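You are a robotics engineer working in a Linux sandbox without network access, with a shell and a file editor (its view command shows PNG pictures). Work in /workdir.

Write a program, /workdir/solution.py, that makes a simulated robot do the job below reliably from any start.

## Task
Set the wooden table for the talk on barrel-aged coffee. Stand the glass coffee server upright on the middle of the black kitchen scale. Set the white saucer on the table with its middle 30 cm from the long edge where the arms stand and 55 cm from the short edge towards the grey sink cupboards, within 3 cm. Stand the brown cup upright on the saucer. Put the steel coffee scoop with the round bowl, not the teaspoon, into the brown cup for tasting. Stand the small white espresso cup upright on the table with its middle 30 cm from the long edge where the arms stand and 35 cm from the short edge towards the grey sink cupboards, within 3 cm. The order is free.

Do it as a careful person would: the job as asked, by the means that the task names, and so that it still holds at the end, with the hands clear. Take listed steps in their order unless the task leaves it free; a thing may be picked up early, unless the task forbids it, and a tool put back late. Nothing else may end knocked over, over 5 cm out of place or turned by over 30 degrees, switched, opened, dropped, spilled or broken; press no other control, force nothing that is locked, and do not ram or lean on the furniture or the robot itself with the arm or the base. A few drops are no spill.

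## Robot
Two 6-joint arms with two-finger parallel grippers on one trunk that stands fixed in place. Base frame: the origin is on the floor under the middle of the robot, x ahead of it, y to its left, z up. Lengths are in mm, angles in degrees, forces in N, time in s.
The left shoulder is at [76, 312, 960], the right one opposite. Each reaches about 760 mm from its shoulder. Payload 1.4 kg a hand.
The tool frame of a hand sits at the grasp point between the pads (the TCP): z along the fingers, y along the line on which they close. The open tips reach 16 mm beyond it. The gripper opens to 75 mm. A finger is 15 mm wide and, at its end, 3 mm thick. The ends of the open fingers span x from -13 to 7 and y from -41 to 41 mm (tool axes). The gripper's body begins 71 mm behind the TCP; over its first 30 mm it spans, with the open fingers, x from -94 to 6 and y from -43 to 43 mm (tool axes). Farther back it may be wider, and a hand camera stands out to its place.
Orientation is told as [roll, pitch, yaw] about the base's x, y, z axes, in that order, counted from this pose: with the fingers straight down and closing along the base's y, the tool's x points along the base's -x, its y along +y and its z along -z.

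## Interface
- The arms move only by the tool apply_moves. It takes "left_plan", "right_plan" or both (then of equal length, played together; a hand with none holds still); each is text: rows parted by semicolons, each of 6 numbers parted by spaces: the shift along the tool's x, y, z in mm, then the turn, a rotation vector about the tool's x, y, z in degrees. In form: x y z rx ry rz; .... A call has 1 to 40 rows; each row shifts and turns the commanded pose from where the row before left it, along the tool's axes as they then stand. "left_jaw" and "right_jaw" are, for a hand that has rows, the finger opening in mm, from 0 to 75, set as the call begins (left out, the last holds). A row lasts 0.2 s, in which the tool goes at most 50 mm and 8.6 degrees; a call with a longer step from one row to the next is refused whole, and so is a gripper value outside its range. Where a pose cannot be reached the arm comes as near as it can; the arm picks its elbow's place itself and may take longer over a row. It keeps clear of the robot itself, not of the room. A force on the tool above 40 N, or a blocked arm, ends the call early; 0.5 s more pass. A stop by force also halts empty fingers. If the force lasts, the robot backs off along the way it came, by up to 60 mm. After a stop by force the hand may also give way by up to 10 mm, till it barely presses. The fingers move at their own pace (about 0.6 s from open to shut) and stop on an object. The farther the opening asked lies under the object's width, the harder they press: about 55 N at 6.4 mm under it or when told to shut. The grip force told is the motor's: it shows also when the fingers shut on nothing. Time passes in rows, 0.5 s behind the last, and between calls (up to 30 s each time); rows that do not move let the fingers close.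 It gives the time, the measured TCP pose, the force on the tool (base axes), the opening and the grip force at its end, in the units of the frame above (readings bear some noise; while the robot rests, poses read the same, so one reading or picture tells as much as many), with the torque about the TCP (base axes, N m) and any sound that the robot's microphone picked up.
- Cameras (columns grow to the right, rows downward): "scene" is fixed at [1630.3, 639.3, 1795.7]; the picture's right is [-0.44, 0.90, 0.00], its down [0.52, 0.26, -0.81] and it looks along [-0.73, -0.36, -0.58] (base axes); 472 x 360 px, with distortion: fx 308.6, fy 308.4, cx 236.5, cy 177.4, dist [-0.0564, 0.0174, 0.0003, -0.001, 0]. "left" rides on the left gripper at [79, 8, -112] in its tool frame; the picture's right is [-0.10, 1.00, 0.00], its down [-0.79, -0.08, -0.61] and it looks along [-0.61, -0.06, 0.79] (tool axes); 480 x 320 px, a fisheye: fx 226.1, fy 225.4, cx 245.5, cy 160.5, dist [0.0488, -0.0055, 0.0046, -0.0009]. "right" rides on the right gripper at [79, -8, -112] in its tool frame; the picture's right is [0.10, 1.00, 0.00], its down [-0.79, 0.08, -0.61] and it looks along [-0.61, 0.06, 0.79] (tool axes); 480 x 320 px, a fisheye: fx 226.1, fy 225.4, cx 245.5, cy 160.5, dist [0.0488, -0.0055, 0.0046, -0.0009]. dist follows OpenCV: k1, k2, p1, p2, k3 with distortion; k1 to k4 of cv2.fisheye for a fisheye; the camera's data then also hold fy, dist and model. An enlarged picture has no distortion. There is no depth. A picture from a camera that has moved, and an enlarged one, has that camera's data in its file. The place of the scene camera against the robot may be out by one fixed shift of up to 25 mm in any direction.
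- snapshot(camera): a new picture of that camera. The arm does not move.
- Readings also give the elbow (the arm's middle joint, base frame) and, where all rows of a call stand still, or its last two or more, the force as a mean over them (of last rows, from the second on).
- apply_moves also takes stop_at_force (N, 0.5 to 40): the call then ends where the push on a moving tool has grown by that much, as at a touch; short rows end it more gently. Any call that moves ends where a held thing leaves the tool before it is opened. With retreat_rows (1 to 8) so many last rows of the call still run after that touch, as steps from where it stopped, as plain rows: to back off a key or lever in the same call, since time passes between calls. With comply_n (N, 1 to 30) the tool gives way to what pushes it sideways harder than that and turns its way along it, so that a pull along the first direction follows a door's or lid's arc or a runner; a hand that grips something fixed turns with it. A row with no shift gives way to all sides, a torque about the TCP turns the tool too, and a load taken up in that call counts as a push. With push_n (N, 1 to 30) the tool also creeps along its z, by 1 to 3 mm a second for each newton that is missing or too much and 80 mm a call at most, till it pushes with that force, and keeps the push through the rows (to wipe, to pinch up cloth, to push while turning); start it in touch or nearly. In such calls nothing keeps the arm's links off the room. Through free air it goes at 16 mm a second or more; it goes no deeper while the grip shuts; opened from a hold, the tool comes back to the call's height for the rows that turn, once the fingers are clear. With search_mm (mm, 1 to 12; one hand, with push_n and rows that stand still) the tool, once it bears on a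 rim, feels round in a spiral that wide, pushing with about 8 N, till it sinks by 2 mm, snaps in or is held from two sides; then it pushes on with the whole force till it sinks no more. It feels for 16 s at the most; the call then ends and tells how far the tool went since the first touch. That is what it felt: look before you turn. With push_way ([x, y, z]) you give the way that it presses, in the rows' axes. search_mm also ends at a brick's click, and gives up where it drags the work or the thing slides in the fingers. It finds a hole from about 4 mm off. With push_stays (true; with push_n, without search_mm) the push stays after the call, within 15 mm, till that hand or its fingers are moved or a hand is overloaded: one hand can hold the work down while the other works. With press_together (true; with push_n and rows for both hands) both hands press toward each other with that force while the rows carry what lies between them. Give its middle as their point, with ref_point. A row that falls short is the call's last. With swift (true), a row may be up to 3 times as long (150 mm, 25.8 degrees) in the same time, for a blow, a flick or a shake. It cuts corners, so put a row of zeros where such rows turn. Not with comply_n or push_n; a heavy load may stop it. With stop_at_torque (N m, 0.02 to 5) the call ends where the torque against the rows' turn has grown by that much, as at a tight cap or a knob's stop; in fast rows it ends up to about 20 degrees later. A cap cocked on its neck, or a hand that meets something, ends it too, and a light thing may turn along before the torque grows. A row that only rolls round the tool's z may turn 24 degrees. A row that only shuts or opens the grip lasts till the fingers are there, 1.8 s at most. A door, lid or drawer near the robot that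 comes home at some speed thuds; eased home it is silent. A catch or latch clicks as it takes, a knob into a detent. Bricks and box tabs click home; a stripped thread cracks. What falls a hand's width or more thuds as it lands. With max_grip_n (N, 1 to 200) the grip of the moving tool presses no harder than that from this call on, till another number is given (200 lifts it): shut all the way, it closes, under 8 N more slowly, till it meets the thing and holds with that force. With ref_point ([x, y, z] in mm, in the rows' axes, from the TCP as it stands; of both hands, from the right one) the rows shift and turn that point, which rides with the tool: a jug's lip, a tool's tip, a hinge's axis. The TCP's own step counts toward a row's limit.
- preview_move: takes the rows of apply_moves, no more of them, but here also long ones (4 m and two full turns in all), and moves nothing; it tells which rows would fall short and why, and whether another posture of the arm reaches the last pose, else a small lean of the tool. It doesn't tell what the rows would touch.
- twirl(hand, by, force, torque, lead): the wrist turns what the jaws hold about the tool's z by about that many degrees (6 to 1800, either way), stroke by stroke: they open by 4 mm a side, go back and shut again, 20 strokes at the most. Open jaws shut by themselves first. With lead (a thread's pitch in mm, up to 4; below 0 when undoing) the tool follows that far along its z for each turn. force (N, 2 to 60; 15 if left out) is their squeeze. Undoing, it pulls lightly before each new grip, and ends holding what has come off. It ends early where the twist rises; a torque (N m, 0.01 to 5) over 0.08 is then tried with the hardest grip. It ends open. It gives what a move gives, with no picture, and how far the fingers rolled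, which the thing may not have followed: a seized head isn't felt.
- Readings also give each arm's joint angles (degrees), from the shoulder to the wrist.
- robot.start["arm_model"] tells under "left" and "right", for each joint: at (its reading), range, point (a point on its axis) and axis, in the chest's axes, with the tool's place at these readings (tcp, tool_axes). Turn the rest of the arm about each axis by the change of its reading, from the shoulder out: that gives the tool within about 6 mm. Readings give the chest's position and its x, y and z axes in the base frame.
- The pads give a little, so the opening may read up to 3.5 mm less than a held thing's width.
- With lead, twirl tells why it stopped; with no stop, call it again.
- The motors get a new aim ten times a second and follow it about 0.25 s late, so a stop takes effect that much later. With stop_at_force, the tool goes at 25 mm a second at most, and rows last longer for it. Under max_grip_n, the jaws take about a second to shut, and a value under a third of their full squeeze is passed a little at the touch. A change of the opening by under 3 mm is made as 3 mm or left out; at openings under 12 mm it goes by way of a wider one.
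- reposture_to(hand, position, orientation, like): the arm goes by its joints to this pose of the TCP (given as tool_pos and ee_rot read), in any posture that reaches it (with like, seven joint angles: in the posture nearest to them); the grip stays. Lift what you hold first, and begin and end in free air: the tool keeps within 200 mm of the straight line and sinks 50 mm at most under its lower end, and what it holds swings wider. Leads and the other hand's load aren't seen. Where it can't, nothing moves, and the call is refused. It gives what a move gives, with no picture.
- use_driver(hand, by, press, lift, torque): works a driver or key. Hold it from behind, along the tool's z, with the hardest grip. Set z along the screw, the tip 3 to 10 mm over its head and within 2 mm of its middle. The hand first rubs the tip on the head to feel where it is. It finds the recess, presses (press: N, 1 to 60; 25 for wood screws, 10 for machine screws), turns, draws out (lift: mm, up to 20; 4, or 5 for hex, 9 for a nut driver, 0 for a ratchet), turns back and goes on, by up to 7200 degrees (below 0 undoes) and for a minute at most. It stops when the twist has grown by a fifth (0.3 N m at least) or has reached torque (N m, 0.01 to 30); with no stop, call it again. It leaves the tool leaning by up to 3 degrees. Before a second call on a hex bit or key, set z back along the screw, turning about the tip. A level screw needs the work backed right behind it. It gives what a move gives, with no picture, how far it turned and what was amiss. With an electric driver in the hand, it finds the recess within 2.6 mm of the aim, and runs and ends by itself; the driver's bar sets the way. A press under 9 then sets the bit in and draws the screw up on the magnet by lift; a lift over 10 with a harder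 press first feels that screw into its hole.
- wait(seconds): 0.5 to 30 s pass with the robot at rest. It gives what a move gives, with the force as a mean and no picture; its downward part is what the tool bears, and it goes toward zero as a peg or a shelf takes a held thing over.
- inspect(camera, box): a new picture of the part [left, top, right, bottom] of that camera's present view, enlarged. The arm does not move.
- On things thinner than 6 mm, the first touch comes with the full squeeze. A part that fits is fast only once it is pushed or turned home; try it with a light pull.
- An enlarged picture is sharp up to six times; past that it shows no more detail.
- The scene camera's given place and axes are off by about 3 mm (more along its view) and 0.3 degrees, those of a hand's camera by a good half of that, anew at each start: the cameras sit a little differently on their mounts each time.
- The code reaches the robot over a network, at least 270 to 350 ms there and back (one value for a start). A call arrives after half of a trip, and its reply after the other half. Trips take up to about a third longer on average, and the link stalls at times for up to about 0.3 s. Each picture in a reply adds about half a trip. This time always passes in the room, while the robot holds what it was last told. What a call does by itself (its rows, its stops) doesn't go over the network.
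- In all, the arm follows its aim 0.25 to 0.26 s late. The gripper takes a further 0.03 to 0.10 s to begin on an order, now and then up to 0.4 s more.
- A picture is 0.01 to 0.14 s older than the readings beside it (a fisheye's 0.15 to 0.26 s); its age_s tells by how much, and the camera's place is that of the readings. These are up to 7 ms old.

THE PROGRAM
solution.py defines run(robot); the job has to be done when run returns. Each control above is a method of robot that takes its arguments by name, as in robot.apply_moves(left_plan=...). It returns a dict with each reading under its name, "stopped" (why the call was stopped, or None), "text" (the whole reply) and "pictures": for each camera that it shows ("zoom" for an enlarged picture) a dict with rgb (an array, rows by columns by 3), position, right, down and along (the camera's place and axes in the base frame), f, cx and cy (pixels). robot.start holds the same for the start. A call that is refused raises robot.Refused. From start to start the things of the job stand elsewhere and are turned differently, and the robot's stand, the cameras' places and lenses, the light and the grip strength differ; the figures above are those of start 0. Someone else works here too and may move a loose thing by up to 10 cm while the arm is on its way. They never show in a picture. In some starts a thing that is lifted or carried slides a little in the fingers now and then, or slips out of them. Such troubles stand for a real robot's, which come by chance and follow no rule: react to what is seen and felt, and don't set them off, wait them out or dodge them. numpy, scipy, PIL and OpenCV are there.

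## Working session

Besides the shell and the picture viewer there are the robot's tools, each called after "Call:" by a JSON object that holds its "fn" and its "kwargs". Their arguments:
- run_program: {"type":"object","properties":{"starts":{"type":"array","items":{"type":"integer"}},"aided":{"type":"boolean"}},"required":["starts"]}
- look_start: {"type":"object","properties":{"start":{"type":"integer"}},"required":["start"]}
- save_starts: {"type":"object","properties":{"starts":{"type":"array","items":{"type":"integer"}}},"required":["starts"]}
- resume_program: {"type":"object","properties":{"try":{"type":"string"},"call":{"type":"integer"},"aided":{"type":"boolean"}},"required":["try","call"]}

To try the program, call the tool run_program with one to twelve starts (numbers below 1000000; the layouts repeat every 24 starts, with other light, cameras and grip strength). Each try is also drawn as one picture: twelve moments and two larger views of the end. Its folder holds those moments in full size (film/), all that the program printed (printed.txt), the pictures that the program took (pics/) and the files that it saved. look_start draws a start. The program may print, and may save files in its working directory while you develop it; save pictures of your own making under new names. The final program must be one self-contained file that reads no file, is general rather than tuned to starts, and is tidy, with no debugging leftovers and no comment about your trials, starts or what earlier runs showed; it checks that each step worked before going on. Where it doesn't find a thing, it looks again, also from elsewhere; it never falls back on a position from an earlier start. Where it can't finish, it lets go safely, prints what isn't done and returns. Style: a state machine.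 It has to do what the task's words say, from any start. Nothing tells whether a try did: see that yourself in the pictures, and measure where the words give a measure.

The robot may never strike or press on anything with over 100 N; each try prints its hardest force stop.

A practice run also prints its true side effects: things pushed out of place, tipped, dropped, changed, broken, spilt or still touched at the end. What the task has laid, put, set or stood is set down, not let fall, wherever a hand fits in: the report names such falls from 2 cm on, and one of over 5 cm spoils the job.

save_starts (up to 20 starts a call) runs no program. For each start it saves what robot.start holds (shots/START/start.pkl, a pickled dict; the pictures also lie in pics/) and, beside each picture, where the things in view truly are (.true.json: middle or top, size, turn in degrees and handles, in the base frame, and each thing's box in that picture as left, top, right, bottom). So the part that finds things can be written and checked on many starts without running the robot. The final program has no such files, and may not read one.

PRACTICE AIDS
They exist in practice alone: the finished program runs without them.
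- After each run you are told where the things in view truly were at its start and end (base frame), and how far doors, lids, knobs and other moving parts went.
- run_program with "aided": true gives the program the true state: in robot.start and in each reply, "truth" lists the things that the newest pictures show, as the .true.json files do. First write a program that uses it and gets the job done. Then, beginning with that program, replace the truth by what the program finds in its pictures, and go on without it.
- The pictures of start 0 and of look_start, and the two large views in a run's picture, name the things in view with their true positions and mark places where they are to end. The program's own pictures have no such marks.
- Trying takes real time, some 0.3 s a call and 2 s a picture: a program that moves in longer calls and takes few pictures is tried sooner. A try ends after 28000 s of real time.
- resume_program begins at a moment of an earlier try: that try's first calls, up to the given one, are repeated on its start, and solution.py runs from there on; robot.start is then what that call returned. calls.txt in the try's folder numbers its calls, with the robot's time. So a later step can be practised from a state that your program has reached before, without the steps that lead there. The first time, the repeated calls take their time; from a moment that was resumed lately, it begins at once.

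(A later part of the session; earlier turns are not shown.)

```bash
cd /workdir; wc -l src/*.py dev/*.py; cat src/00_head.py src/10_arm.py
```

```text
    87 src/00_head.py
   159 src/10_arm.py
   216 src/20_pics.py
    58 src/25_grips.py
   245 src/30_things.py
   122 src/40_rig.py
   232 src/50_plan.py
   388 src/60_job.py
    17 dev/kin0.py
    31 dev/lg.py
    10 dev/mont.py
    23 dev/plan_view.py
    32 dev/show.py
  1507 dev/sol.py
    16 dev/summ.py
    11 dev/t1.py
     8 dev/t10.py
    14 dev/t11.py
    19 dev/t12.py
    19 dev/t13.py
     9 dev/t14.py
    14 dev/t15.py
    13 dev/t16.py
    13 dev/t17.py
    24 dev/t18.py
    22 dev/t19.py
    75 dev/t2.py
     9 dev/t20.py
    28 dev/t3.py
    28 dev/t4.py
    12 dev/t5.py
    15 dev/t6.py
    20 dev/t7.py
     4 dev/t8.py
    59 dev/t9.py
    34 dev/util.py
    25 dev/v0.py
    17 dev/x1.py
    25 dev/x2.py
    24 dev/x3.py
    15 dev/x4.py
   114 dev/x5.py
    66 dev/x6.py
    38 dev/x7.py
    63 dev/x_lib.py
    18 dev/x_spy.py
  3998 total
"""Set the table for the coffee talk.

The work is done in the table frame: x, y as in the robot's base frame, z above the table top,
in mm and degrees.  The scene camera is fitted to the table's edges and maps the wood grain.
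The hand cameras find their true place on that map, which corrects the soft arms' readings.
A state machine then moves one thing at a time and checks each step by sight and by feel.
"""
import itertools
from dataclasses import dataclass, field, replace
from enum import Enum

import cv2
import numpy as np
from scipy.spatial.transform import Rotation

TABLE_HEIGHT = 900.0
TABLE_SIZE = np.array([1000.0, 1200.0])
TABLE_THICKNESS = 40.0
HANDS = ("left", "right")


# ---------------------------------------------------------------- geometry

def shift(x=0.0, y=0.0, z=0.0):
    """Translation as a 4x4 pose; arrays give a stack of poses."""
    x, y, z = np.broadcast_arrays(x, y, z)
    pose = np.tile(np.eye(4), x.shape + (1, 1))
    pose[..., 0, 3], pose[..., 1, 3], pose[..., 2, 3] = x, y, z
    return pose


def turn(axis, degrees):
    """Rotation about "x", "y" or "z" as a 4x4 pose; an array gives a stack of poses."""
    angle = np.radians(degrees)
    i, j = {"x": (1, 2), "y": (2, 0), "z": (0, 1)}[axis]
    pose = np.tile(np.eye(4), np.shape(angle) + (1, 1))
    pose[..., i, i] = pose[..., j, j] = np.cos(angle)
    pose[..., j, i] = np.sin(angle)
    pose[..., i, j] = -np.sin(angle)
    return pose


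def apply(pose, points):
    """Points (m, 3) under a pose or a stack of poses."""
    return points @ np.swapaxes(pose[..., :3, :3], -1, -2) + pose[..., None, :3, 3]


def nudge(pose, change):
    """The pose shifted by change[:3] and turned about itself by change[3:], in table axes."""
    change = np.asarray(change, float)
    moved = np.array(np.broadcast_to(pose, change.shape[:-1] + (4, 4)))
    moved[..., :3, :3] = Rotation.from_rotvec(change[..., 3:], degrees=True).as_matrix() @ pose[:3, :3]
    moved[..., :3, 3] += change[..., :3]
    return moved


def difference(start, end):
    """The change with which nudge() leads from start to end."""
    spin = Rotation.from_matrix(end[..., :3, :3] @ np.swapaxes(start[..., :3, :3], -1, -2))
    return np.concatenate([end[..., :3, 3] - start[..., :3, 3], spin.as_rotvec(degrees=True)], -1)


def norm(vectors):
    return np.linalg.norm(vectors, axis=-1)


def wrap(degrees):
    return (degrees + 180.0) % 360.0 - 180.0


def heading(vector):
    return np.degrees(np.arctan2(vector[..., 1], vector[..., 0]))


def grid(*axes):
    """All combinations of the values, one flat array for each axis."""
    return [values.ravel() for values in np.meshgrid(*axes, indexing="ij")]


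def ring(radius, height, angles):
    angles = np.radians(angles)
    return np.stack([radius * np.cos(angles), radius * np.sin(angles), np.full(len(angles), height)], -1)


DOWN = turn("y", 180.0)


# ---------------------------------------------------------------- the arms

UPPER_ARM, FOREARM, FOREARM_RISE, WRIST = 264.0, 245.0, 60.0, 74.0
TOOL_OFFSET = np.array([44.0, 0.0, 166.3])
JOINT_LOW = np.array([-148.0, -88.0, -88.0, -88.0, -88.0, -118.0])
JOINT_HIGH = np.array([148.0, 118.0, 85.0, 88.0, 88.0, 118.0])
STRETCHED = -76.2
STIFFNESS = np.array([80.0, 100.0, 90.0, 10.0, 10.0, 10.0])
ERROR_SPREAD = np.array([1.0, 1.0, 1.0, 3.0, 3.0, 4.0, 15.0, 15.0, 5.0])
NO_LOAD = np.zeros(4)


def link_frames(side, joints):
    """Frames of shoulder, elbow, wrist pitch, wrist yaw and tool; side is 1 left, -1 right."""
    q = np.moveaxis(joints, -1, 0)
    shoulder = shift(60.0, 300.0 * side, 960.0 - TABLE_HEIGHT) @ turn("z", q[0]) @ shift(20.0) @ turn("y", q[1])
    elbow = shoulder @ shift(z=UPPER_ARM) @ turn("y", q[2])
    pitch = elbow @ shift(FOREARM, 0.0, FOREARM_RISE) @ turn("y", q[3])
    yaw = pitch @ shift(WRIST) @ turn("z", q[4])
    tool = yaw @ turn("x", q[5]) @ turn("y", 90.0) @ shift(*TOOL_OFFSET)
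    return shoulder, elbow, pitch, yaw, tool


def solve_joints(side, tool):
    """Joint angles for tool poses, NaN where the arm is too short."""
    wrist = tool[..., :3, 3] - tool[..., :3, :3] @ TOOL_OFFSET - [60.0, 300.0 * side, 960.0 - TABLE_HEIGHT]
    swing = heading(wrist)
    rest = turn("z", -swing) @ tool @ turn("y", -90.0)
    pitch = np.arctan2(-rest[..., 2, 0], rest[..., 0, 0])
    yaw = np.arcsin(np.clip(rest[..., 1, 0], -1.0, 1.0))
    roll = np.arctan2(-rest[..., 1, 2], rest[..., 1, 1])
    out = norm(wrist[..., :2]) - 20.0 - WRIST * np.cos(pitch)
    up = wrist[..., 2] + WRIST * np.sin(pitch)
    span, lower = np.hypot(out, up), np.hypot(FOREARM, FOREARM_RISE)
    with np.errstate(invalid="ignore"):
        lean = np.arctan2(out, up) - np.arccos((UPPER_ARM ** 2 + span ** 2 - lower ** 2) / (2 * UPPER_ARM * span))
    slope = np.arctan2(FOREARM_RISE, FOREARM) - np.arctan2(up - UPPER_ARM * np.cos(lean), out - UPPER_ARM * np.sin(lean))
    return np.stack([swing, *np.degrees([lean, slope - lean, pitch - slope, yaw, roll])], -1)


def gripper_parts(gap):
    """Corners of the two fingers and of the gripper's body, in the tool frame."""
    finger = np.array([(x, gap / 2 + y, z) for xs, thickness, z in (((-8.0, 7.0), 3.5, 17.0), ((-90.0, 7.0), 24.0, -58.0),
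                                                                    ((-90.0, 7.0), 24.0, -71.0))
                       for x in xs for y in (0.0, thickness)])
    body = np.stack(grid([-94.0, 6.0], [-50.0, 50.0], [-62.0, -125.0]), -1)
    return finger, finger * [1, -1, 1], body


class Arm:
    """One arm: its readings, its commanded pose, and how its true pose differs from the readings."""

    def __init__(self, robot, hand):
        self.hand = hand
        self.side = 1.0 if hand == "left" else -1.0
        self.take_readings(robot.start)
        self.command = self.read_pose
        self.aim = self.joints
        self.bias = np.zeros(6)
        self.load = NO_LOAD
        self.mount = np.linalg.inv(self.read_pose) @ camera_pose(robot.start["pictures"][hand])
        self.error = np.zeros(9)
        self.sightings = []

    def take_readings(self, reply):
        roll, pitch, yaw = reply[f"{self.hand}_ee_rot"]
        place = np.array(reply[f"{self.hand}_tool_pos"]) - [0.0, 0.0, TABLE_HEIGHT]
        self.read_pose = shift(*place) @ turn("z", yaw) @ turn("y", pitch) @ turn("x", roll) @ DOWN
        q, side = reply[f"{self.hand}_joint angles"], self.side
        self.joints = np.array([-side * q[0], q[1], q[3] - 90.0, q[4], side * (q[5] - 90.0), -side * q[6]])
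        self.gap = reply[f"{self.hand}_finger_gap"]

    def joints_of(self, shot):
        """The joint readings that belong to a picture of the hand camera."""
        return solve_joints(self.side, camera_pose(shot) @ np.linalg.inv(self.mount))

    def frames(self, joints, error=None):
        """True link frames at these joint readings."""
        error = self.error if error is None else error
        return [shift(*error[6:]) @ frame for frame in link_frames(self.side, joints + error[:6])]

    def pose(self, joints=None):
        return self.frames(self.joints if joints is None else joints)[-1]

    def solve(self, pose):
        """Joint readings at which the tool truly has this pose."""
        return solve_joints(self.side, shift(*-self.error[6:]) @ pose) - self.error[:6]

    def solve_near(self, pose):
        """Like solve, but the tool leans forward by up to 9 degrees where the wrist cannot bend further down."""
        joints, leaned, lean = self.solve(pose), np.array(pose), 0.0
        for _ in range(3):
            lean = np.clip(lean + 0.8 * np.nan_to_num(joints[..., 3] - JOINT_HIGH[3] + 4.0), 0.0, 9.0)
            if not np.any(lean):
                break
            swing = np.nan_to_num(joints[..., 0])
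            leaned[..., :3, :3] = (turn("z", swing) @ turn("y", -lean) @ turn("z", -swing) @ pose)[..., :3, :3]
            joints = self.solve(leaned)
        return joints

    def learn(self, joints, camera, spread):
        """Fit the joint and base errors to all measured poses of the hand camera, trusting outliers less."""
        floor = np.diag(np.array([1.0, 1.0, 1.0, 0.2, 0.2, 0.2]) ** 2)
        self.sightings.append((joints, camera, np.linalg.inv(4.0 * spread + floor)))
        joints, cameras, sureness = (np.array(values) for values in zip(*self.sightings))
        for tolerance in (1000.0, 100.0, 30.0, 10.0, 10.0, 10.0):
            poses = [self.frames(joints, self.error + step)[-1] @ self.mount
                     for step in np.vstack([np.zeros(9), 0.1 * np.eye(9)])]
            slope = np.stack([difference(poses[0], moved) for moved in poses[1:]], -1) / 0.1
            miss = difference(poses[0], cameras)
            weight = 1.0 / (1.0 + np.einsum("ni,nij,nj->n", miss, sureness, miss) / tolerance)
            trusted = np.einsum("n,nik,nij->nkj", weight, slope, sureness)
            self.error = self.error + np.linalg.solve(
                np.einsum("nkj,njl->kl", trusted, slope) + np.diag(ERROR_SPREAD ** -2.0),
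                np.einsum("nkj,nj->k", trusted, miss) - self.error / ERROR_SPREAD ** 2)

    def sag(self, joints, loads):
        """What the joints give under loads: weight times its centre (x, y, z, 1) in the tool frame."""
        heights = link_frames(self.side, joints[:, None] + 0.1 * np.vstack([np.zeros(6), np.eye(6)]))[-1][..., 2, :]
        energy = np.einsum("nki,ni->nk", heights, loads) / 1000.0
        return np.degrees((energy[:, 1:] - energy[:, :1]) / np.radians(0.1) / STIFFNESS)

    def rows(self, path):
        """Rows for apply_moves through these joint angles, and the commanded poses they lead to."""
        rows, poses = [], [self.command]
        for pose in link_frames(self.side, path)[-1]:
            step = np.round(difference(np.eye(4), np.linalg.inv(poses[-1]) @ pose), 2)
            rows.append(" ".join(f"{value:.2f}" for value in step))
            poses.append(poses[-1] @ nudge(np.eye(4), step))
        return ";".join(rows), np.array(poses)

    def adopt_stop(self, poses, reason):
        """After a stop the commanded pose is the measured one, or lies on the rows' line as far as the tool got."""
        line = np.concatenate([nudge(a, np.linspace(0, 1, 20)[:, None] * difference(a, b))
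                               for a, b in zip(poses, poses[1:])])
        nearest = line[np.argmin(norm(difference(line, self.read_pose) * [1, 1, 1, 2, 2, 2]))]
        self.command = self.read_pose if "measured" in reason else nearest
        self.aim, self.load = self.joints, NO_LOAD
        self.bias = np.nan_to_num(solve_joints(self.side, self.command) - self.joints)


def pace(side, waypoints, step):
    """Joint angles for each row along the waypoints, at most step mm apart, easing in and out."""
    if len(waypoints) < 2:
        return waypoints
    knots = np.arange(len(waypoints))
    fine = np.linspace(0, knots[-1], 24 * knots[-1] + 1)
    joints = np.stack([np.interp(fine, knots, values) for values in waypoints.T], -1)
    poses = link_frames(side, joints)[-1]
    change = difference(poses[:-1], poses[1:])
    length = np.r_[0.0, np.cumsum(np.maximum(norm(change[:, :3]), 5.7 * norm(change[:, 3:])) + 1e-6)]
    speeds = np.ones(1)
    while speeds.sum() * step < length[-1]:
        count = np.arange(len(speeds) + 1)
        speeds = np.minimum(1.0, 0.4 * (1 + np.minimum(count, count[::-1])))
    along = np.cumsum(speeds) / speeds.sum() * length[-1]
    return np.stack([np.interp(along, length, values) for values in joints.T], -1)
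```

```bash
cd /workdir; cat src/20_pics.py src/25_grips.py
```

```text
# ---------------------------------------------------------------- pictures and the table

def camera_pose(shot):
    pose = shift(*(np.array(shot["position"]) - [0.0, 0.0, TABLE_HEIGHT]))
    pose[:3, :3] = Rotation.from_matrix(np.array([shot["right"], shot["down"], shot["along"]]).T).as_matrix()
    return pose


def blur(image, width):
    return cv2.GaussianBlur(image, (0, 0), width)


def band_pass(image, mask, fine, coarse):
    """Detail between two blur widths, from the masked pixels alone."""
    weight = mask.astype(np.float32)
    low = [blur(image * weight, width) / (blur(weight, width) + 1e-4) for width in (fine, coarse)]
    return (low[0] - low[1]) * weight


def shrink(mask, pixels):
    return cv2.erode(mask.astype(np.uint8), np.ones((2 * pixels + 1,) * 2), borderValue=0) > 0


class Picture:
    """A picture with its camera's pose, split into the channels that the searches use."""

    def __init__(self, shot, pose):
        self.shot, self.pose = shot, pose
        red, green, blue = np.moveaxis(blur(shot["rgb"].astype(np.float32), 0.7), -1, 0)
        warmth = (red - blue) / (red + blue + 20.0)
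        warm = (warmth > 0.18) & (green > 0.55 * red) & (green < 0.97 * red) & (red > 50.0)
        usual = np.median(warmth[warm]) if warm.sum() > 500 else 0.45
        self.wood = shrink(warm & (warmth > 0.55 * usual), 2)
        self.channels = {
            "plain": 1.0 - warmth / usual,
            "light": np.log(0.3 * red + 0.7 * green + 8.0),
            "white": np.log(blue + 15.0),
        }
        self.channels["dark"] = -self.channels["light"]
        self.channels["cool"] = blue - red
        self.visible = np.ones(red.shape, np.float32)

    def project(self, points, pose=None):
        pose = self.pose if pose is None else pose
        x, y, z = np.moveaxis(((points - pose[:3, 3]) @ pose[:3, :3]).astype(np.float32), -1, 0)
        shot, radius = self.shot, np.hypot(x, y) + 1e-6
        if shot.get("model") == "fisheye":
            angle = np.minimum(np.arctan2(radius, z), 1.5)
            scale = angle * np.polyval(np.r_[shot["dist"][::-1], 1.0], angle ** 2) / radius
        else:
            scale = 1.0 / np.maximum(z, 1.0)
            if "dist" in shot:
                scale = scale * np.polyval(np.r_[shot["dist"][1::-1], 1.0], np.minimum(radius * scale, 1.5) ** 2)
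        return np.stack([shot["cx"] + shot["f"] * x * scale,
                         shot["cy"] + shot.get("fy", shot["f"]) * y * scale], -1).astype(np.float32)

    @staticmethod
    def sample(image, pixels):
        """Values of the image at an (n, m, 2) array of pixels, zero outside it."""
        return cv2.remap(image.astype(np.float32, copy=False), pixels, None, cv2.INTER_LINEAR)

    def hide(self, corners):
        """Leave the outline of a convex body out of all searches."""
        edges = np.linspace(corners[:, None], corners[None], 8).reshape(-1, 3)
        hull = cv2.convexHull(np.clip(self.project(edges), -2000, 2000).astype(np.int32))
        cv2.fillConvexPoly(self.visible, hull, 0.0)
        cv2.polylines(self.visible, [hull], True, 0.0, 5)


class Table:
    """The table top: where its edges are, and a map of its grain as the scene camera sees it."""

    CELL = 2.0

    def __init__(self, overview):
        self.camera = overview.pose
        self.corner = self.rough_corner(overview)
        self.fit_edges([overview])

    @staticmethod
    def rough_corner(picture):
        """The corner with the least x and y, as the best fit of the top's outline to the wood."""
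        cell, origin, border = 10.0, np.array([0.0, -1400.0]), 5
        x, y = np.meshgrid(np.arange(0.0, 1800.0, cell), np.arange(0.0, 2800.0, cell), indexing="ij")
        pixels = picture.project(np.stack([x + origin[0], y + origin[1], 0 * x], -1))
        votes = picture.sample(2.0 * picture.wood - 1.0, pixels)
        outline = np.pad(np.ones((TABLE_SIZE / cell).astype(int), np.float32), border, constant_values=-1.0)
        fit = cv2.matchTemplate(votes, outline, cv2.TM_CCORR)
        return origin + (np.array(np.unravel_index(fit.argmax(), fit.shape)) + border) * cell

    def outline(self):
        """Points of the table's outline as the scene camera sees it, and their outward directions."""
        points, normals = [], []
        for axis, far in itertools.product((0, 1), (0, 1)):
            normal = np.eye(3)[axis] * (2 * far - 1)
            edge = np.zeros((60, 3))
            edge[:, axis] = self.corner[axis] + far * TABLE_SIZE[axis]
            edge[:, 1 - axis] = self.corner[1 - axis] + np.linspace(0.06, 0.94, 60) * TABLE_SIZE[1 - axis]
            edge[:, 2] = -TABLE_THICKNESS if (self.camera[:3, 3] - edge[0]) @ normal > 0 else 0.0
            points.append(edge)
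            normals.append(np.tile(normal, (60, 1)))
        return np.concatenate(points), np.concatenate(normals)

    def edge_misses(self, picture, points, normals, reach):
        """How far outside the points the wood ends in this picture, and where that is plain to see."""
        offsets = np.arange(-reach - 8.0, reach + 8.1, 0.5)
        pixels = picture.project(points[:, None] + offsets[:, None] * normals[:, None], self.camera)
        plain, cool = (picture.sample(picture.channels[name], pixels) for name in ("plain", "cool"))
        rough = cv2.blur(np.gradient(plain, axis=1), (9, 1))[:, 16:-16].argmax(1) + 16
        window = np.arange(len(points))[:, None], rough[:, None] + np.arange(-16, 17)
        plain, rise = plain[window], np.gradient(cool, axis=1)[window].clip(0.0) ** 2 + 1e-9
        good = (picture.sample(picture.visible, pixels).min(1) > 0.99) & (plain[:, 0] < 0.45)
        return (rise * offsets[window[1]]).sum(1) / rise.sum(1), good & (plain[:, -1] - plain[:, 0] > 0.3)

    def fit_edges(self, pictures):
        """Correct the scene camera's height and axes, and the table's place, by the table's outline."""
        given = camera_pose(pictures[0].shot)
        sureness = np.diag(1.0 / np.array([200.0, 200.0, 5.0, 0.07, 0.07, 0.2]) ** 2)
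        for reach in (40.0, 25.0, 12.0, 8.0):
            points, normals = self.outline()
            ray = points - self.camera[:3, 3]
            slope = normals - np.outer((normals * ray).sum(1) / ray[:, 2], [0.0, 0.0, 1.0])
            slope = np.tile(np.hstack([slope, np.radians(np.cross(ray, slope))]), (len(pictures), 1))
            miss, good = np.hstack([self.edge_misses(picture, points, normals, reach) for picture in pictures])
            weight = good * np.repeat([min(1.0, picture.shot["f"] / 1000.0) for picture in pictures], len(points))
            change = np.zeros(6)
            for width in (20.0, 10.0, 5.0, 3.0, 2.0, 2.0):
                trusted = slope.T * weight / (1.0 + ((miss + slope @ change) / width) ** 2) ** 2
                change = -np.linalg.solve(trusted @ slope + sureness,
                                          trusted @ miss + sureness @ difference(given, self.camera))
            self.corner = self.corner - change[:2]
            self.camera = nudge(self.camera, np.r_[0.0, 0.0, change[2:]])
        for picture in pictures:
            picture.pose = self.camera

    def point(self, from_long_edge, from_short_edge):
        """Measured from the edge where the arms stand and the edge at their right, by the sink."""
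        return self.corner + [from_long_edge, from_short_edge]

    def margin(self, points):
        """How far points lie inside the table's edges."""
        inside = points[..., :2] - self.corner
        return np.minimum(inside, TABLE_SIZE - inside).min(-1)

    def start_map(self):
        x, y = np.meshgrid(*[np.arange(6.0, size - 5.0, self.CELL) for size in TABLE_SIZE], indexing="ij")
        self.cells = np.stack([x + self.corner[0], y + self.corner[1], 0 * x], -1)
        self.grain = np.zeros(x.shape, np.float32)
        self.mapped = np.zeros(x.shape, np.float32)

    @staticmethod
    def from_above(picture, cells, pose=None):
        """Brightness of the table at these cells, and where the picture shows bare wood."""
        pixels = picture.project(cells, pose)
        return picture.sample(picture.channels["light"], pixels), picture.sample(picture.wood, pixels) > 0.99

    def add_to_map(self, picture):
        light, bare = self.from_above(picture, self.cells)
        self.mapped += bare
        self.grain += (band_pass(light, bare, 0.3, 12.0) - self.grain) * bare / np.maximum(self.mapped, 1.0)

    def locate(self, picture):
        """True pose of a hand camera and its covariance, by the grain; None if unsure."""
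        eye = picture.pose[:3, 3]
        near = norm(self.cells[..., :2] - eye[:2]) < np.clip(2.3 * eye[2], 240.0, 450.0)
        if near.sum() < 2000:
            return None
        window = np.ix_(near.any(1), near.any(0))
        cells, grain, near = self.cells[window], self.grain[window], near[window]
        usable = near & (self.mapped[window] > 0)
        fits = [self.align(picture, pose, cells, grain, usable)
                for pose in self.guesses(picture, cells, grain, usable)]
        match, pose, information = max(fits, key=lambda fit: fit[0])
        if match < 0.6:
            return None
        spread = np.linalg.inv(information + 1e-6 * np.eye(6))
        return (pose, spread) if np.diag(spread)[:3].max() < 2.0 ** 2 else None

    def guesses(self, picture, cells, grain, usable):
        """The camera poses near the expected one whose view correlates best with the map."""
        turns, pad = (-6.0, -3.0, 0.0, 3.0, 6.0), 12
        known = np.pad(np.clip(band_pass(grain, usable, 2.0, 10.0)[::2, ::2], -0.06, 0.06), pad)
        found = []
        for spin in itertools.product(turns, repeat=3):
            light, bare = self.from_above(picture, cells[::2, ::2], nudge(picture.pose, (0.0, 0.0, 0.0) + spin))
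            seen = np.clip(band_pass(light, bare, 1.0, 5.0), -0.06, 0.06)
            energy = cv2.matchTemplate(known ** 2, bare.astype(np.float32), cv2.TM_CCORR).clip(0.0) + 0.01
            match = cv2.matchTemplate(known, seen, cv2.TM_CCORR) / np.sqrt(energy * ((seen ** 2).sum() + 0.01))
            offset = (np.array(np.unravel_index(match.argmax(), match.shape)) - pad) * 2 * self.CELL
            found.append((match.max(), np.r_[offset, 0.0, spin]))
        found.sort(key=lambda guess: -guess[0])
        return [nudge(picture.pose, change) for _, change in found[:3]]

    def align(self, picture, pose, cells, grain, usable):
        """Gauss-Newton fit of the camera pose to the map: correlation, pose, information matrix."""
        sureness = np.diag(1.0 / np.array([15.0, 15.0, 10.0, 4.0, 4.0, 4.0]) ** 2)
        for fine, coarse in [(3.0, 12.0)] * 4 + [(1.2, 8.0)] * 8:
            light, bare = self.from_above(picture, cells, pose)
            inner = shrink(bare & usable, 2)
            if inner.sum() < 1000:
                return 0.0, pose, None
            seen, known = (band_pass(image, bare & usable, fine, coarse) for image in (light, grain))
            seen *= np.median(abs(known[inner])) / (np.median(abs(seen[inner])) + 1e-6)
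            along_x, along_y = (slope[inner] for slope in np.gradient((seen + known) / 2, self.CELL))
            seen, known, ray = seen[inner], known[inner], cells[inner] - pose[:3, 3]
            slope = np.stack([along_x, along_y, -(along_x * ray[:, 0] + along_y * ray[:, 1]) / ray[:, 2]], -1)
            slope = np.hstack([slope, np.radians(np.cross(ray, slope))])
            noise = 1.5 * np.median(abs(seen - known)) + 1e-4
            weight = 1.0 / (1.0 + ((seen - known) / (2 * noise)) ** 2) / (25.0 * (noise * fine) ** 2)
            information = (slope.T * weight) @ slope
            pull = (slope.T * weight) @ (seen - known) + sureness @ difference(pose, picture.pose)
            pose = nudge(pose, 1.3 * np.linalg.solve(information + sureness, pull))
        match = (weight * seen) @ known / np.sqrt((weight * seen) @ seen * ((weight * known) @ known) + 1e-9)
        return match, pose, information


# ---------------------------------------------------------------- ways to hold the things

@dataclass
class Grips:
    """Ways to hold a thing: tool poses in its frame, at the hold and just before it, and their costs.

    The first `sliding` of them are too weak to lift it, and only slide it over the table.
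    """
    holds: np.ndarray
    entries: np.ndarray
    costs: np.ndarray
    opening: float
    sliding: int = 0


def leaning(tilt, lowest=None):
    """Tool pose with the fingers tilted from the vertical towards +x, their lowest corner at a height."""
    angle = np.radians(tilt)
    height = 0.0 if lowest is None else lowest + 16.0 * np.cos(angle) + 7.0 * abs(np.sin(angle))
    return shift(z=height) @ turn("y", -np.asarray(tilt)) @ DOWN


def wall_grips(radius, height, flare, depth):
    """A cup is pinched by its wall, away from the handle, with the fingers tilted along the wall."""
    around, way, tilt = grid(np.arange(60.0, 301.0, 15.0), [-90.0, 90.0], [0.0, 15.0, 30.0, 40.0, 48.0, 56.0])
    wall = turn("z", around) @ shift(radius, 0.0, height) @ turn("y", flare) @ turn("z", way)
    holds = wall @ shift(-9.0 * (1.0 - tilt / 50.0)) @ leaning(tilt, -depth)
    return Grips(holds, shift(z=depth + 18.0) @ holds, 0.2 * ((tilt - 30.0) / 26.0) ** 2, 34.0)


def rim_grips():
    """The saucer is pinched by its rim, one finger under it, with the fingers along its slope."""
    around, roll = grid(np.arange(0.0, 360.0, 7.5), [-90.0, 90.0])
    hold = leaning(62.0) @ turn("z", roll)
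    return Grips(turn("z", around) @ shift(-62.0, 0.0, 23.0) @ hold,
                 turn("z", around) @ shift(-102.0, 0.0, 31.0) @ hold, 0.0 * roll, 27.0)


def handle_grips():
    """The server is lifted with one finger through its handle; a pinch across the handle can turn it."""
    tilt, roll, x, z = np.array([(55, 0, 62, 64), (40, 0, 68, 62), (0, 180, 76, 75), (-15, 180, 79, 78),
                                 (-26, 180, 81, 82), (-34, 180, 82, 90)]).T
    across = shift(x, 0.0, z) @ turn("z", 180.0) @ leaning(tilt) @ turn("z", roll) @ shift(z=-16.0)
    way, skew, slope = grid([-1.0, 1.0], [30.0, 22.0, 14.0, 5.0], [70.0, 67.0])
    tip = shift(np.minimum(14.0, 10.0 + 0.3 * skew), 0.0, -17.0) @ leaning(slope) @ shift(-7.0, 0.0, -16.0)
    through = shift(79.0, 0.0, 72.0) @ turn("y", -8.0) @ turn("z", way * (90.0 + skew)) @ tip
    holds = np.concatenate([across, through])
    costs = np.r_[1.0 + 0.0 * tilt, ((skew - 20.0) / 18.0) ** 2 + (70.0 - slope) / 6.0]
    return Grips(holds, holds @ shift(z=-48.0), costs, 26.0, sliding=len(across))


def stem_grips():
    """The scoop is held across its handle, near the end."""
    way, tilt = grid([0.0, 180.0], [-30.0, -15.0, 0.0, 15.0, 30.0, 45.0])
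    holds = shift(100.0) @ turn("z", way) @ shift(-10.0 * np.sin(np.radians(tilt))) @ leaning(tilt, 1.5)
    return Grips(holds, holds @ shift(z=-40.0), 0.1 * (tilt / 45.0) ** 2, 36.0)
```

```bash
cd /workdir; cat src/30_things.py
```

```text
# ---------------------------------------------------------------- the things and how they look

AROUND = np.arange(0.0, 360.0, 15.0)
NEAR_SIDE = np.arange(-90.0, 91.0, 15.0)
FAR_SIDE = NEAR_SIDE + 180.0


@dataclass
class Contrast:
    """Pairs of points; at the first of a pair the channel is higher, by about the given size."""
    channel: str
    size: float
    high: np.ndarray
    low: np.ndarray
    weight: float = 1.0


def rim(channel, size, radius, height, angles=AROUND, gaps=(1.3, 3.5), weight=1.0):
    """A round edge, seen from +x and above, with the higher values inside it (outside, for negative gaps)."""
    facing = np.cos(np.radians(angles))[:, None]
    inward = ring(-1.0, 0.0, angles) * (1.0 - 0.3 * abs(facing)) + [0.0, 0.0, 0.7] * facing
    high, low = (np.vstack([ring(radius, height, angles) + sign * gap * inward for gap in gaps]) for sign in (1, -1))
    return Contrast(channel, size, high, low, weight)


def flank(channel, size, corners, weight=1.0):
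    """The side of a round body, through (radius, height) corners, with the higher values inside."""
    high, low = (np.vstack([curve(corners, 5) + [sign * gap, 0.0, 0.0] for gap in (1.5, 3.5)]) for sign in (-1, 1))
    return Contrast(channel, size, high, low, weight)


def curve(corners, count):
    """Evenly spread points on a line through (x, z) corners in a thing's plane of symmetry."""
    corners = np.array(corners, float)
    length = np.r_[0.0, np.cumsum(norm(np.diff(corners, axis=0)))]
    x, z = (np.interp(np.linspace(0, length[-1], count), length, values) for values in corners.T)
    return np.stack([x, 0 * x, z], -1)


def oblong(half_x, half_y, height, gap):
    """Points along the straight sides of a rectangle that is grown by gap."""
    t = np.linspace(-0.8, 0.8, 7)
    sides = [np.stack([x + 0 * t, y + 0 * t, height + 0 * t], -1) for sign in (-1, 1)
             for x, y in ((sign * (half_x + gap), t * half_y), (t * half_x, sign * (half_y + gap)))]
    return np.vstack(sides)


@dataclass(eq=False)
class Thing:
    """A thing's shape in its own frame (origin under its axis, handle along x) and where it is.

    body: contrasts that look alike from all sides, given with x towards the camera.
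    flanks: contrasts at its outline on either side.
    faces: contrasts that turn with the thing.
    handle: middle line of the handle, with its channel, its contrast and how far beside it to compare.
    discs: (radius, height) of slices through the body.
    blocks: upright boxes (x, half length, half width, corner radius, top) that enclose it.
    seat: (x, radius, height) of the round patch on which other things can stand.
    """
    name: str
    body: list
    discs: list
    blocks: list
    flanks: list = field(default_factory=list)
    faces: list = field(default_factory=list)
    handle: tuple = None
    seat: tuple = None
    grips: Grips = None
    weight: float = 0.0
    lift: float = 25.0
    upright: bool = True
    pose: np.ndarray = None
    rests_on: "Thing" = None

    @property
    def place(self):
        return self.pose[:2, 3]

    @property
    def seat_point(self):
        return (self.pose @ [self.seat[0], 0.0, self.seat[2], 1.0])[:3]


def make_things():
    saucer = Thing(
        "saucer",
        body=[rim("white", 0.6, 74.5, 18.5, weight=3.0),
              Contrast("white", 0.6, ring(58.0, 14.0, AROUND), ring(100.0, 0.0, AROUND))],
        discs=[(32.0, 1.0), (54.0, 10.0), (75.0, 19.0)],
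        blocks=[(0.0, 0.0, 0.0, 75.0, 20.0)],
        seat=(0.0, 45.0, 6.0), grips=rim_grips(), weight=2.0)
    cup = Thing(
        "brown cup",
        body=[rim("white", 0.6, 49.5, 58.0, weight=3.0),
              rim("light", 0.15, 45.0, 58.5, gaps=(-2.2,)),
              Contrast("dark", 0.6, ring(46.5, 42.0, NEAR_SIDE / 2), ring(44.0, 50.0, 180.0 + NEAR_SIDE / 2))],
        flanks=[flank("dark", 0.5, [(38.0, 15.0), (45.5, 32.0)], weight=0.5)],
        discs=[(24.0, 1.0), (36.0, 14.0), (45.0, 32.0), (48.0, 45.0), (49.5, 59.0)],
        blocks=[(0.0, 0.0, 0.0, 50.0, 59.0), (58.0, 12.0, 0.0, 6.0, 52.0)],
        handle=(curve([(53, 48), (63, 48), (71, 40), (71, 30), (64, 21), (50, 18)], 12), "dark", 0.4, 7.5),
        grips=wall_grips(47.5, 59.0, 8.0, 22.0), weight=2.5, lift=28.0)
    espresso = Thing(
        "espresso cup",
        body=[rim("white", 0.5, 36.5, 43.0, weight=3.0),
              rim("light", 0.15, 32.2, 43.5, gaps=(-2.2,)),
              Contrast("plain", 0.4, ring(24.0, 43.5, AROUND), ring(70.0, 10.0, AROUND))],
        flanks=[flank("white", 0.4, [(29.5, 12.0), (34.0, 24.0)], weight=0.5)],
        discs=[(20.0, 1.0), (28.0, 10.0), (34.0, 24.0), (36.5, 44.0)],
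        blocks=[(0.0, 0.0, 0.0, 37.0, 44.0), (44.0, 8.0, 0.0, 5.0, 39.0)],
        handle=(curve([(40, 36), (48, 35), (53, 29), (53, 21), (48, 14), (38, 11)], 12), "white", 0.25, 6.0),
        grips=wall_grips(34.7, 44.0, 12.0, 19.0), weight=1.2)
    server = Thing(
        "server",
        body=[rim("dark", 0.6, 56.0, 6.0, NEAR_SIDE * 0.6),
              rim("dark", 0.6, 43.0, 110.0, FAR_SIDE, weight=0.7),
              rim("dark", 0.5, 42.5, 110.5, NEAR_SIDE * 0.8, gaps=(-1.3, -3.0)),
              rim("dark", 0.5, 22.0, 124.5),
              Contrast("dark", 1.0, ring(43.0, 98.0, NEAR_SIDE), ring(90.0, 0.0, NEAR_SIDE))],
        flanks=[flank("dark", 0.6, [(44.8, 89.0), (43.8, 107.0)], weight=0.6),
                flank("dark", 0.6, [(58.0, 15.0), (56.5, 24.0), (54.0, 33.0)], weight=0.6)],
        discs=[(52.0, 2.0), (62.0, 15.0), (54.0, 42.0), (47.0, 65.0), (43.0, 88.0), (44.0, 117.0)],
        blocks=[(0.0, 0.0, 0.0, 62.0, 45.0), (0.0, 0.0, 0.0, 54.0, 85.0), (-4.0, 3.0, 0.0, 44.0, 120.0),
                (0.0, 0.0, 0.0, 22.0, 129.0), (64.0, 15.0, 0.0, 6.0, 114.0)],
        handle=(curve([(52, 112), (58, 110), (67, 102), (75, 89), (80, 74), (80, 60), (76.5, 48), (69, 40), (63, 41),
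                       (48, 82)], 26), "dark", 0.5, 7.5),
        grips=handle_grips(), weight=6.3)
    scoop = Thing(
        "scoop",
        body=[rim("plain", 0.4, 19.7, 24.0, weight=2.0),
              Contrast("plain", 0.4, ring(10.0, 24.0, AROUND), ring(42.0, 8.0, AROUND))],
        discs=[(18.0, 1.0), (20.0, 12.0), (20.0, 24.0)],
        blocks=[(0.0, 0.0, 0.0, 21.0, 25.0), (48.0, 26.0, 0.0, 5.0, 25.0), (98.0, 24.0, 0.0, 6.0, 19.0)],
        handle=(curve([(26, 23), (124, 8)], 16), "plain", 0.3, 6.5),
        grips=stem_grips(), weight=0.4, lift=72.0, upright=False)
    display = np.array([[-88.0, y, 18.0] for y in (-26.0, -22.0, 22.0, 26.0)])
    scale = Thing(
        "scale",
        body=[Contrast("plain", 0.5, ring(78.0, 18.0, AROUND), ring(150.0, 0.0, AROUND))],
        faces=[Contrast("plain", 0.5, *[np.vstack([oblong(110.0, 85.0, 14.0, sign * gap) for gap in (3.0, 8.0)])
                                        for sign in (-1, 1)], weight=3.0),
               Contrast("light", 0.6, display, display + [26.0, 0.0, 0.0], weight=0.5)],
        discs=[(85.0, 18.0)],
        blocks=[(0.0, 95.0, 70.0, 15.0, 19.0), (-86.0, 0.0, 55.0, 10.0, 23.0)],
        seat=(18.0, 90.0, 18.0))
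    return scale, saucer, cup, server, espresso, scoop


def channel_at(picture, channel, points):
    """Values of a channel at (n, m, 3) points, and whether the picture shows them."""
    pixels = picture.project(points)
    return picture.sample(picture.channels[channel], pixels), picture.sample(picture.visible, pixels) > 0.99


def contrast_votes(marks, picture):
    """For (contrast, poses) pairs, the weighted agreement at each pose and the share that is in view."""
    agreement = seen = 0.0
    total = sum(contrast.weight for contrast, _ in marks)
    for contrast, poses in marks:
        high, high_seen = channel_at(picture, contrast.channel, apply(poses, contrast.high))
        low, low_seen = channel_at(picture, contrast.channel, apply(poses, contrast.low))
        both = high_seen & low_seen
        agreement = agreement + (np.tanh((high - low) / contrast.size) * both).mean(1) * contrast.weight / total
        seen = seen + both.mean(1) * contrast.weight / total
    return agreement, seen


def camera_from(poses, picture):
    """Where the picture's camera lies in the frame of each pose."""
    return np.einsum("nij,ni->nj", poses[:, :3, :3], picture.pose[:3, 3] - poses[:, :3, 3])


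def body_votes(thing, poses, picture):
    eye = camera_from(poses, picture)
    facing = poses @ turn("z", heading(eye))
    marks = [(contrast, facing) for contrast in thing.body]
    for contrast in thing.flanks:
        grazing = np.degrees(np.arccos(np.minimum(contrast.high[:, 0].mean() / norm(eye[:, :2]), 0.9)))
        marks += [(contrast, facing @ turn("z", sign * grazing)) for sign in (-1, 1)]
    return contrast_votes(marks, picture)


def turn_votes(thing, poses, picture):
    """Like body_votes, for the parts that tell how the thing is turned."""
    if thing.handle is None:
        return contrast_votes([(contrast, poses) for contrast in thing.faces], picture)
    line, channel, size, beside = thing.handle
    eye = camera_from(poses, picture)[:, None]
    ray = line - eye
    across = np.cross(np.gradient(line, axis=0), ray)
    across *= beside / (norm(across)[..., None] + 1e-6)
    middle, seen = channel_at(picture, channel, apply(poses, line))
    for radius, height in thing.discs:
        seen &= norm(eye[..., :2] + ray[..., :2] * (height - eye[..., 2:]) / ray[..., 2:]) > radius + 2.0
    sides = [channel_at(picture, channel, apply(poses, line + sign * across))[0] for sign in (-1, 1)]
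    step = (middle - np.maximum(*sides) + middle - np.mean(sides, 0)) / 2
    return (np.tanh(step / size) * seen).mean(1), seen.mean(1)


def tally(votes, thing, poses, pictures):
    """Agreement and share in view, summed over pictures; sharper pictures count for more."""
    agreement = seen = 0.0
    for picture in pictures:
        sharpness = np.minimum(1.0, 1.3 * picture.shot["f"] / norm(poses[:, :3, 3] - picture.pose[:3, 3])) ** 2
        more_agreement, more_seen = votes(thing, poses, picture)
        agreement, seen = agreement + sharpness * more_agreement, seen + sharpness * more_seen
    return agreement, seen


def likeness(thing, poses, pictures, turned=True):
    """How well the pictures show the thing at each pose: about 0 for not at all, up to 1."""
    agreement, seen = tally(body_votes, thing, poses, pictures)
    score = agreement / np.maximum(seen, 0.5)
    if turned and (thing.handle or thing.faces):
        agreement, seen = tally(turn_votes, thing, poses, pictures)
        score = score + 0.5 * (agreement - 0.3 * seen) / max(np.max(seen), 0.5)
    return score


def polish(thing, pose, pictures, spread):
    """The likeliest pose within about this spread of the given one, by ever narrower sampling; its likeness."""
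    spread = np.array(spread) + 1e-3
    draws = np.random.default_rng(1).standard_normal((240, 6))
    middle, shape = np.zeros(6), np.diag(spread)
    for _ in range(9):
        changes = middle + np.vstack([draws, -draws]) @ shape.T
        scores = likeness(thing, nudge(pose, changes), pictures)
        order = np.argsort(0.01 * ((changes / spread) ** 2).sum(1) - scores)[:30]
        steps = changes[order] - middle
        middle, shape = changes[order].mean(0), np.linalg.cholesky(steps.T @ steps / 30 + np.diag((spread / 100) ** 2))
    return nudge(pose, middle), scores[order].mean()


def search(thing, pictures, places):
    """The best upright pose of the thing near one of the places (x, y, z), and its likeness."""
    poses = shift(*places.T)
    scores = likeness(thing, poses, pictures, turned=False)
    poses = poses[np.argsort(-scores)[:150 if thing.faces else 40]]
    spread = (5.0, 5.0, 0.0, 0.0, 0.0, 0.0)
    if thing.handle or thing.faces:
        poses = (poses[:, None] @ turn("z", np.arange(0.0, 360.0, 4.0))).reshape(-1, 4, 4)
        poses = poses[np.argsort(-likeness(thing, poses, pictures))]
        spread = (5.0, 5.0, 0.0, 0.0, 0.0, 5.0)
    return polish(thing, poses[0], pictures, spread)
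```

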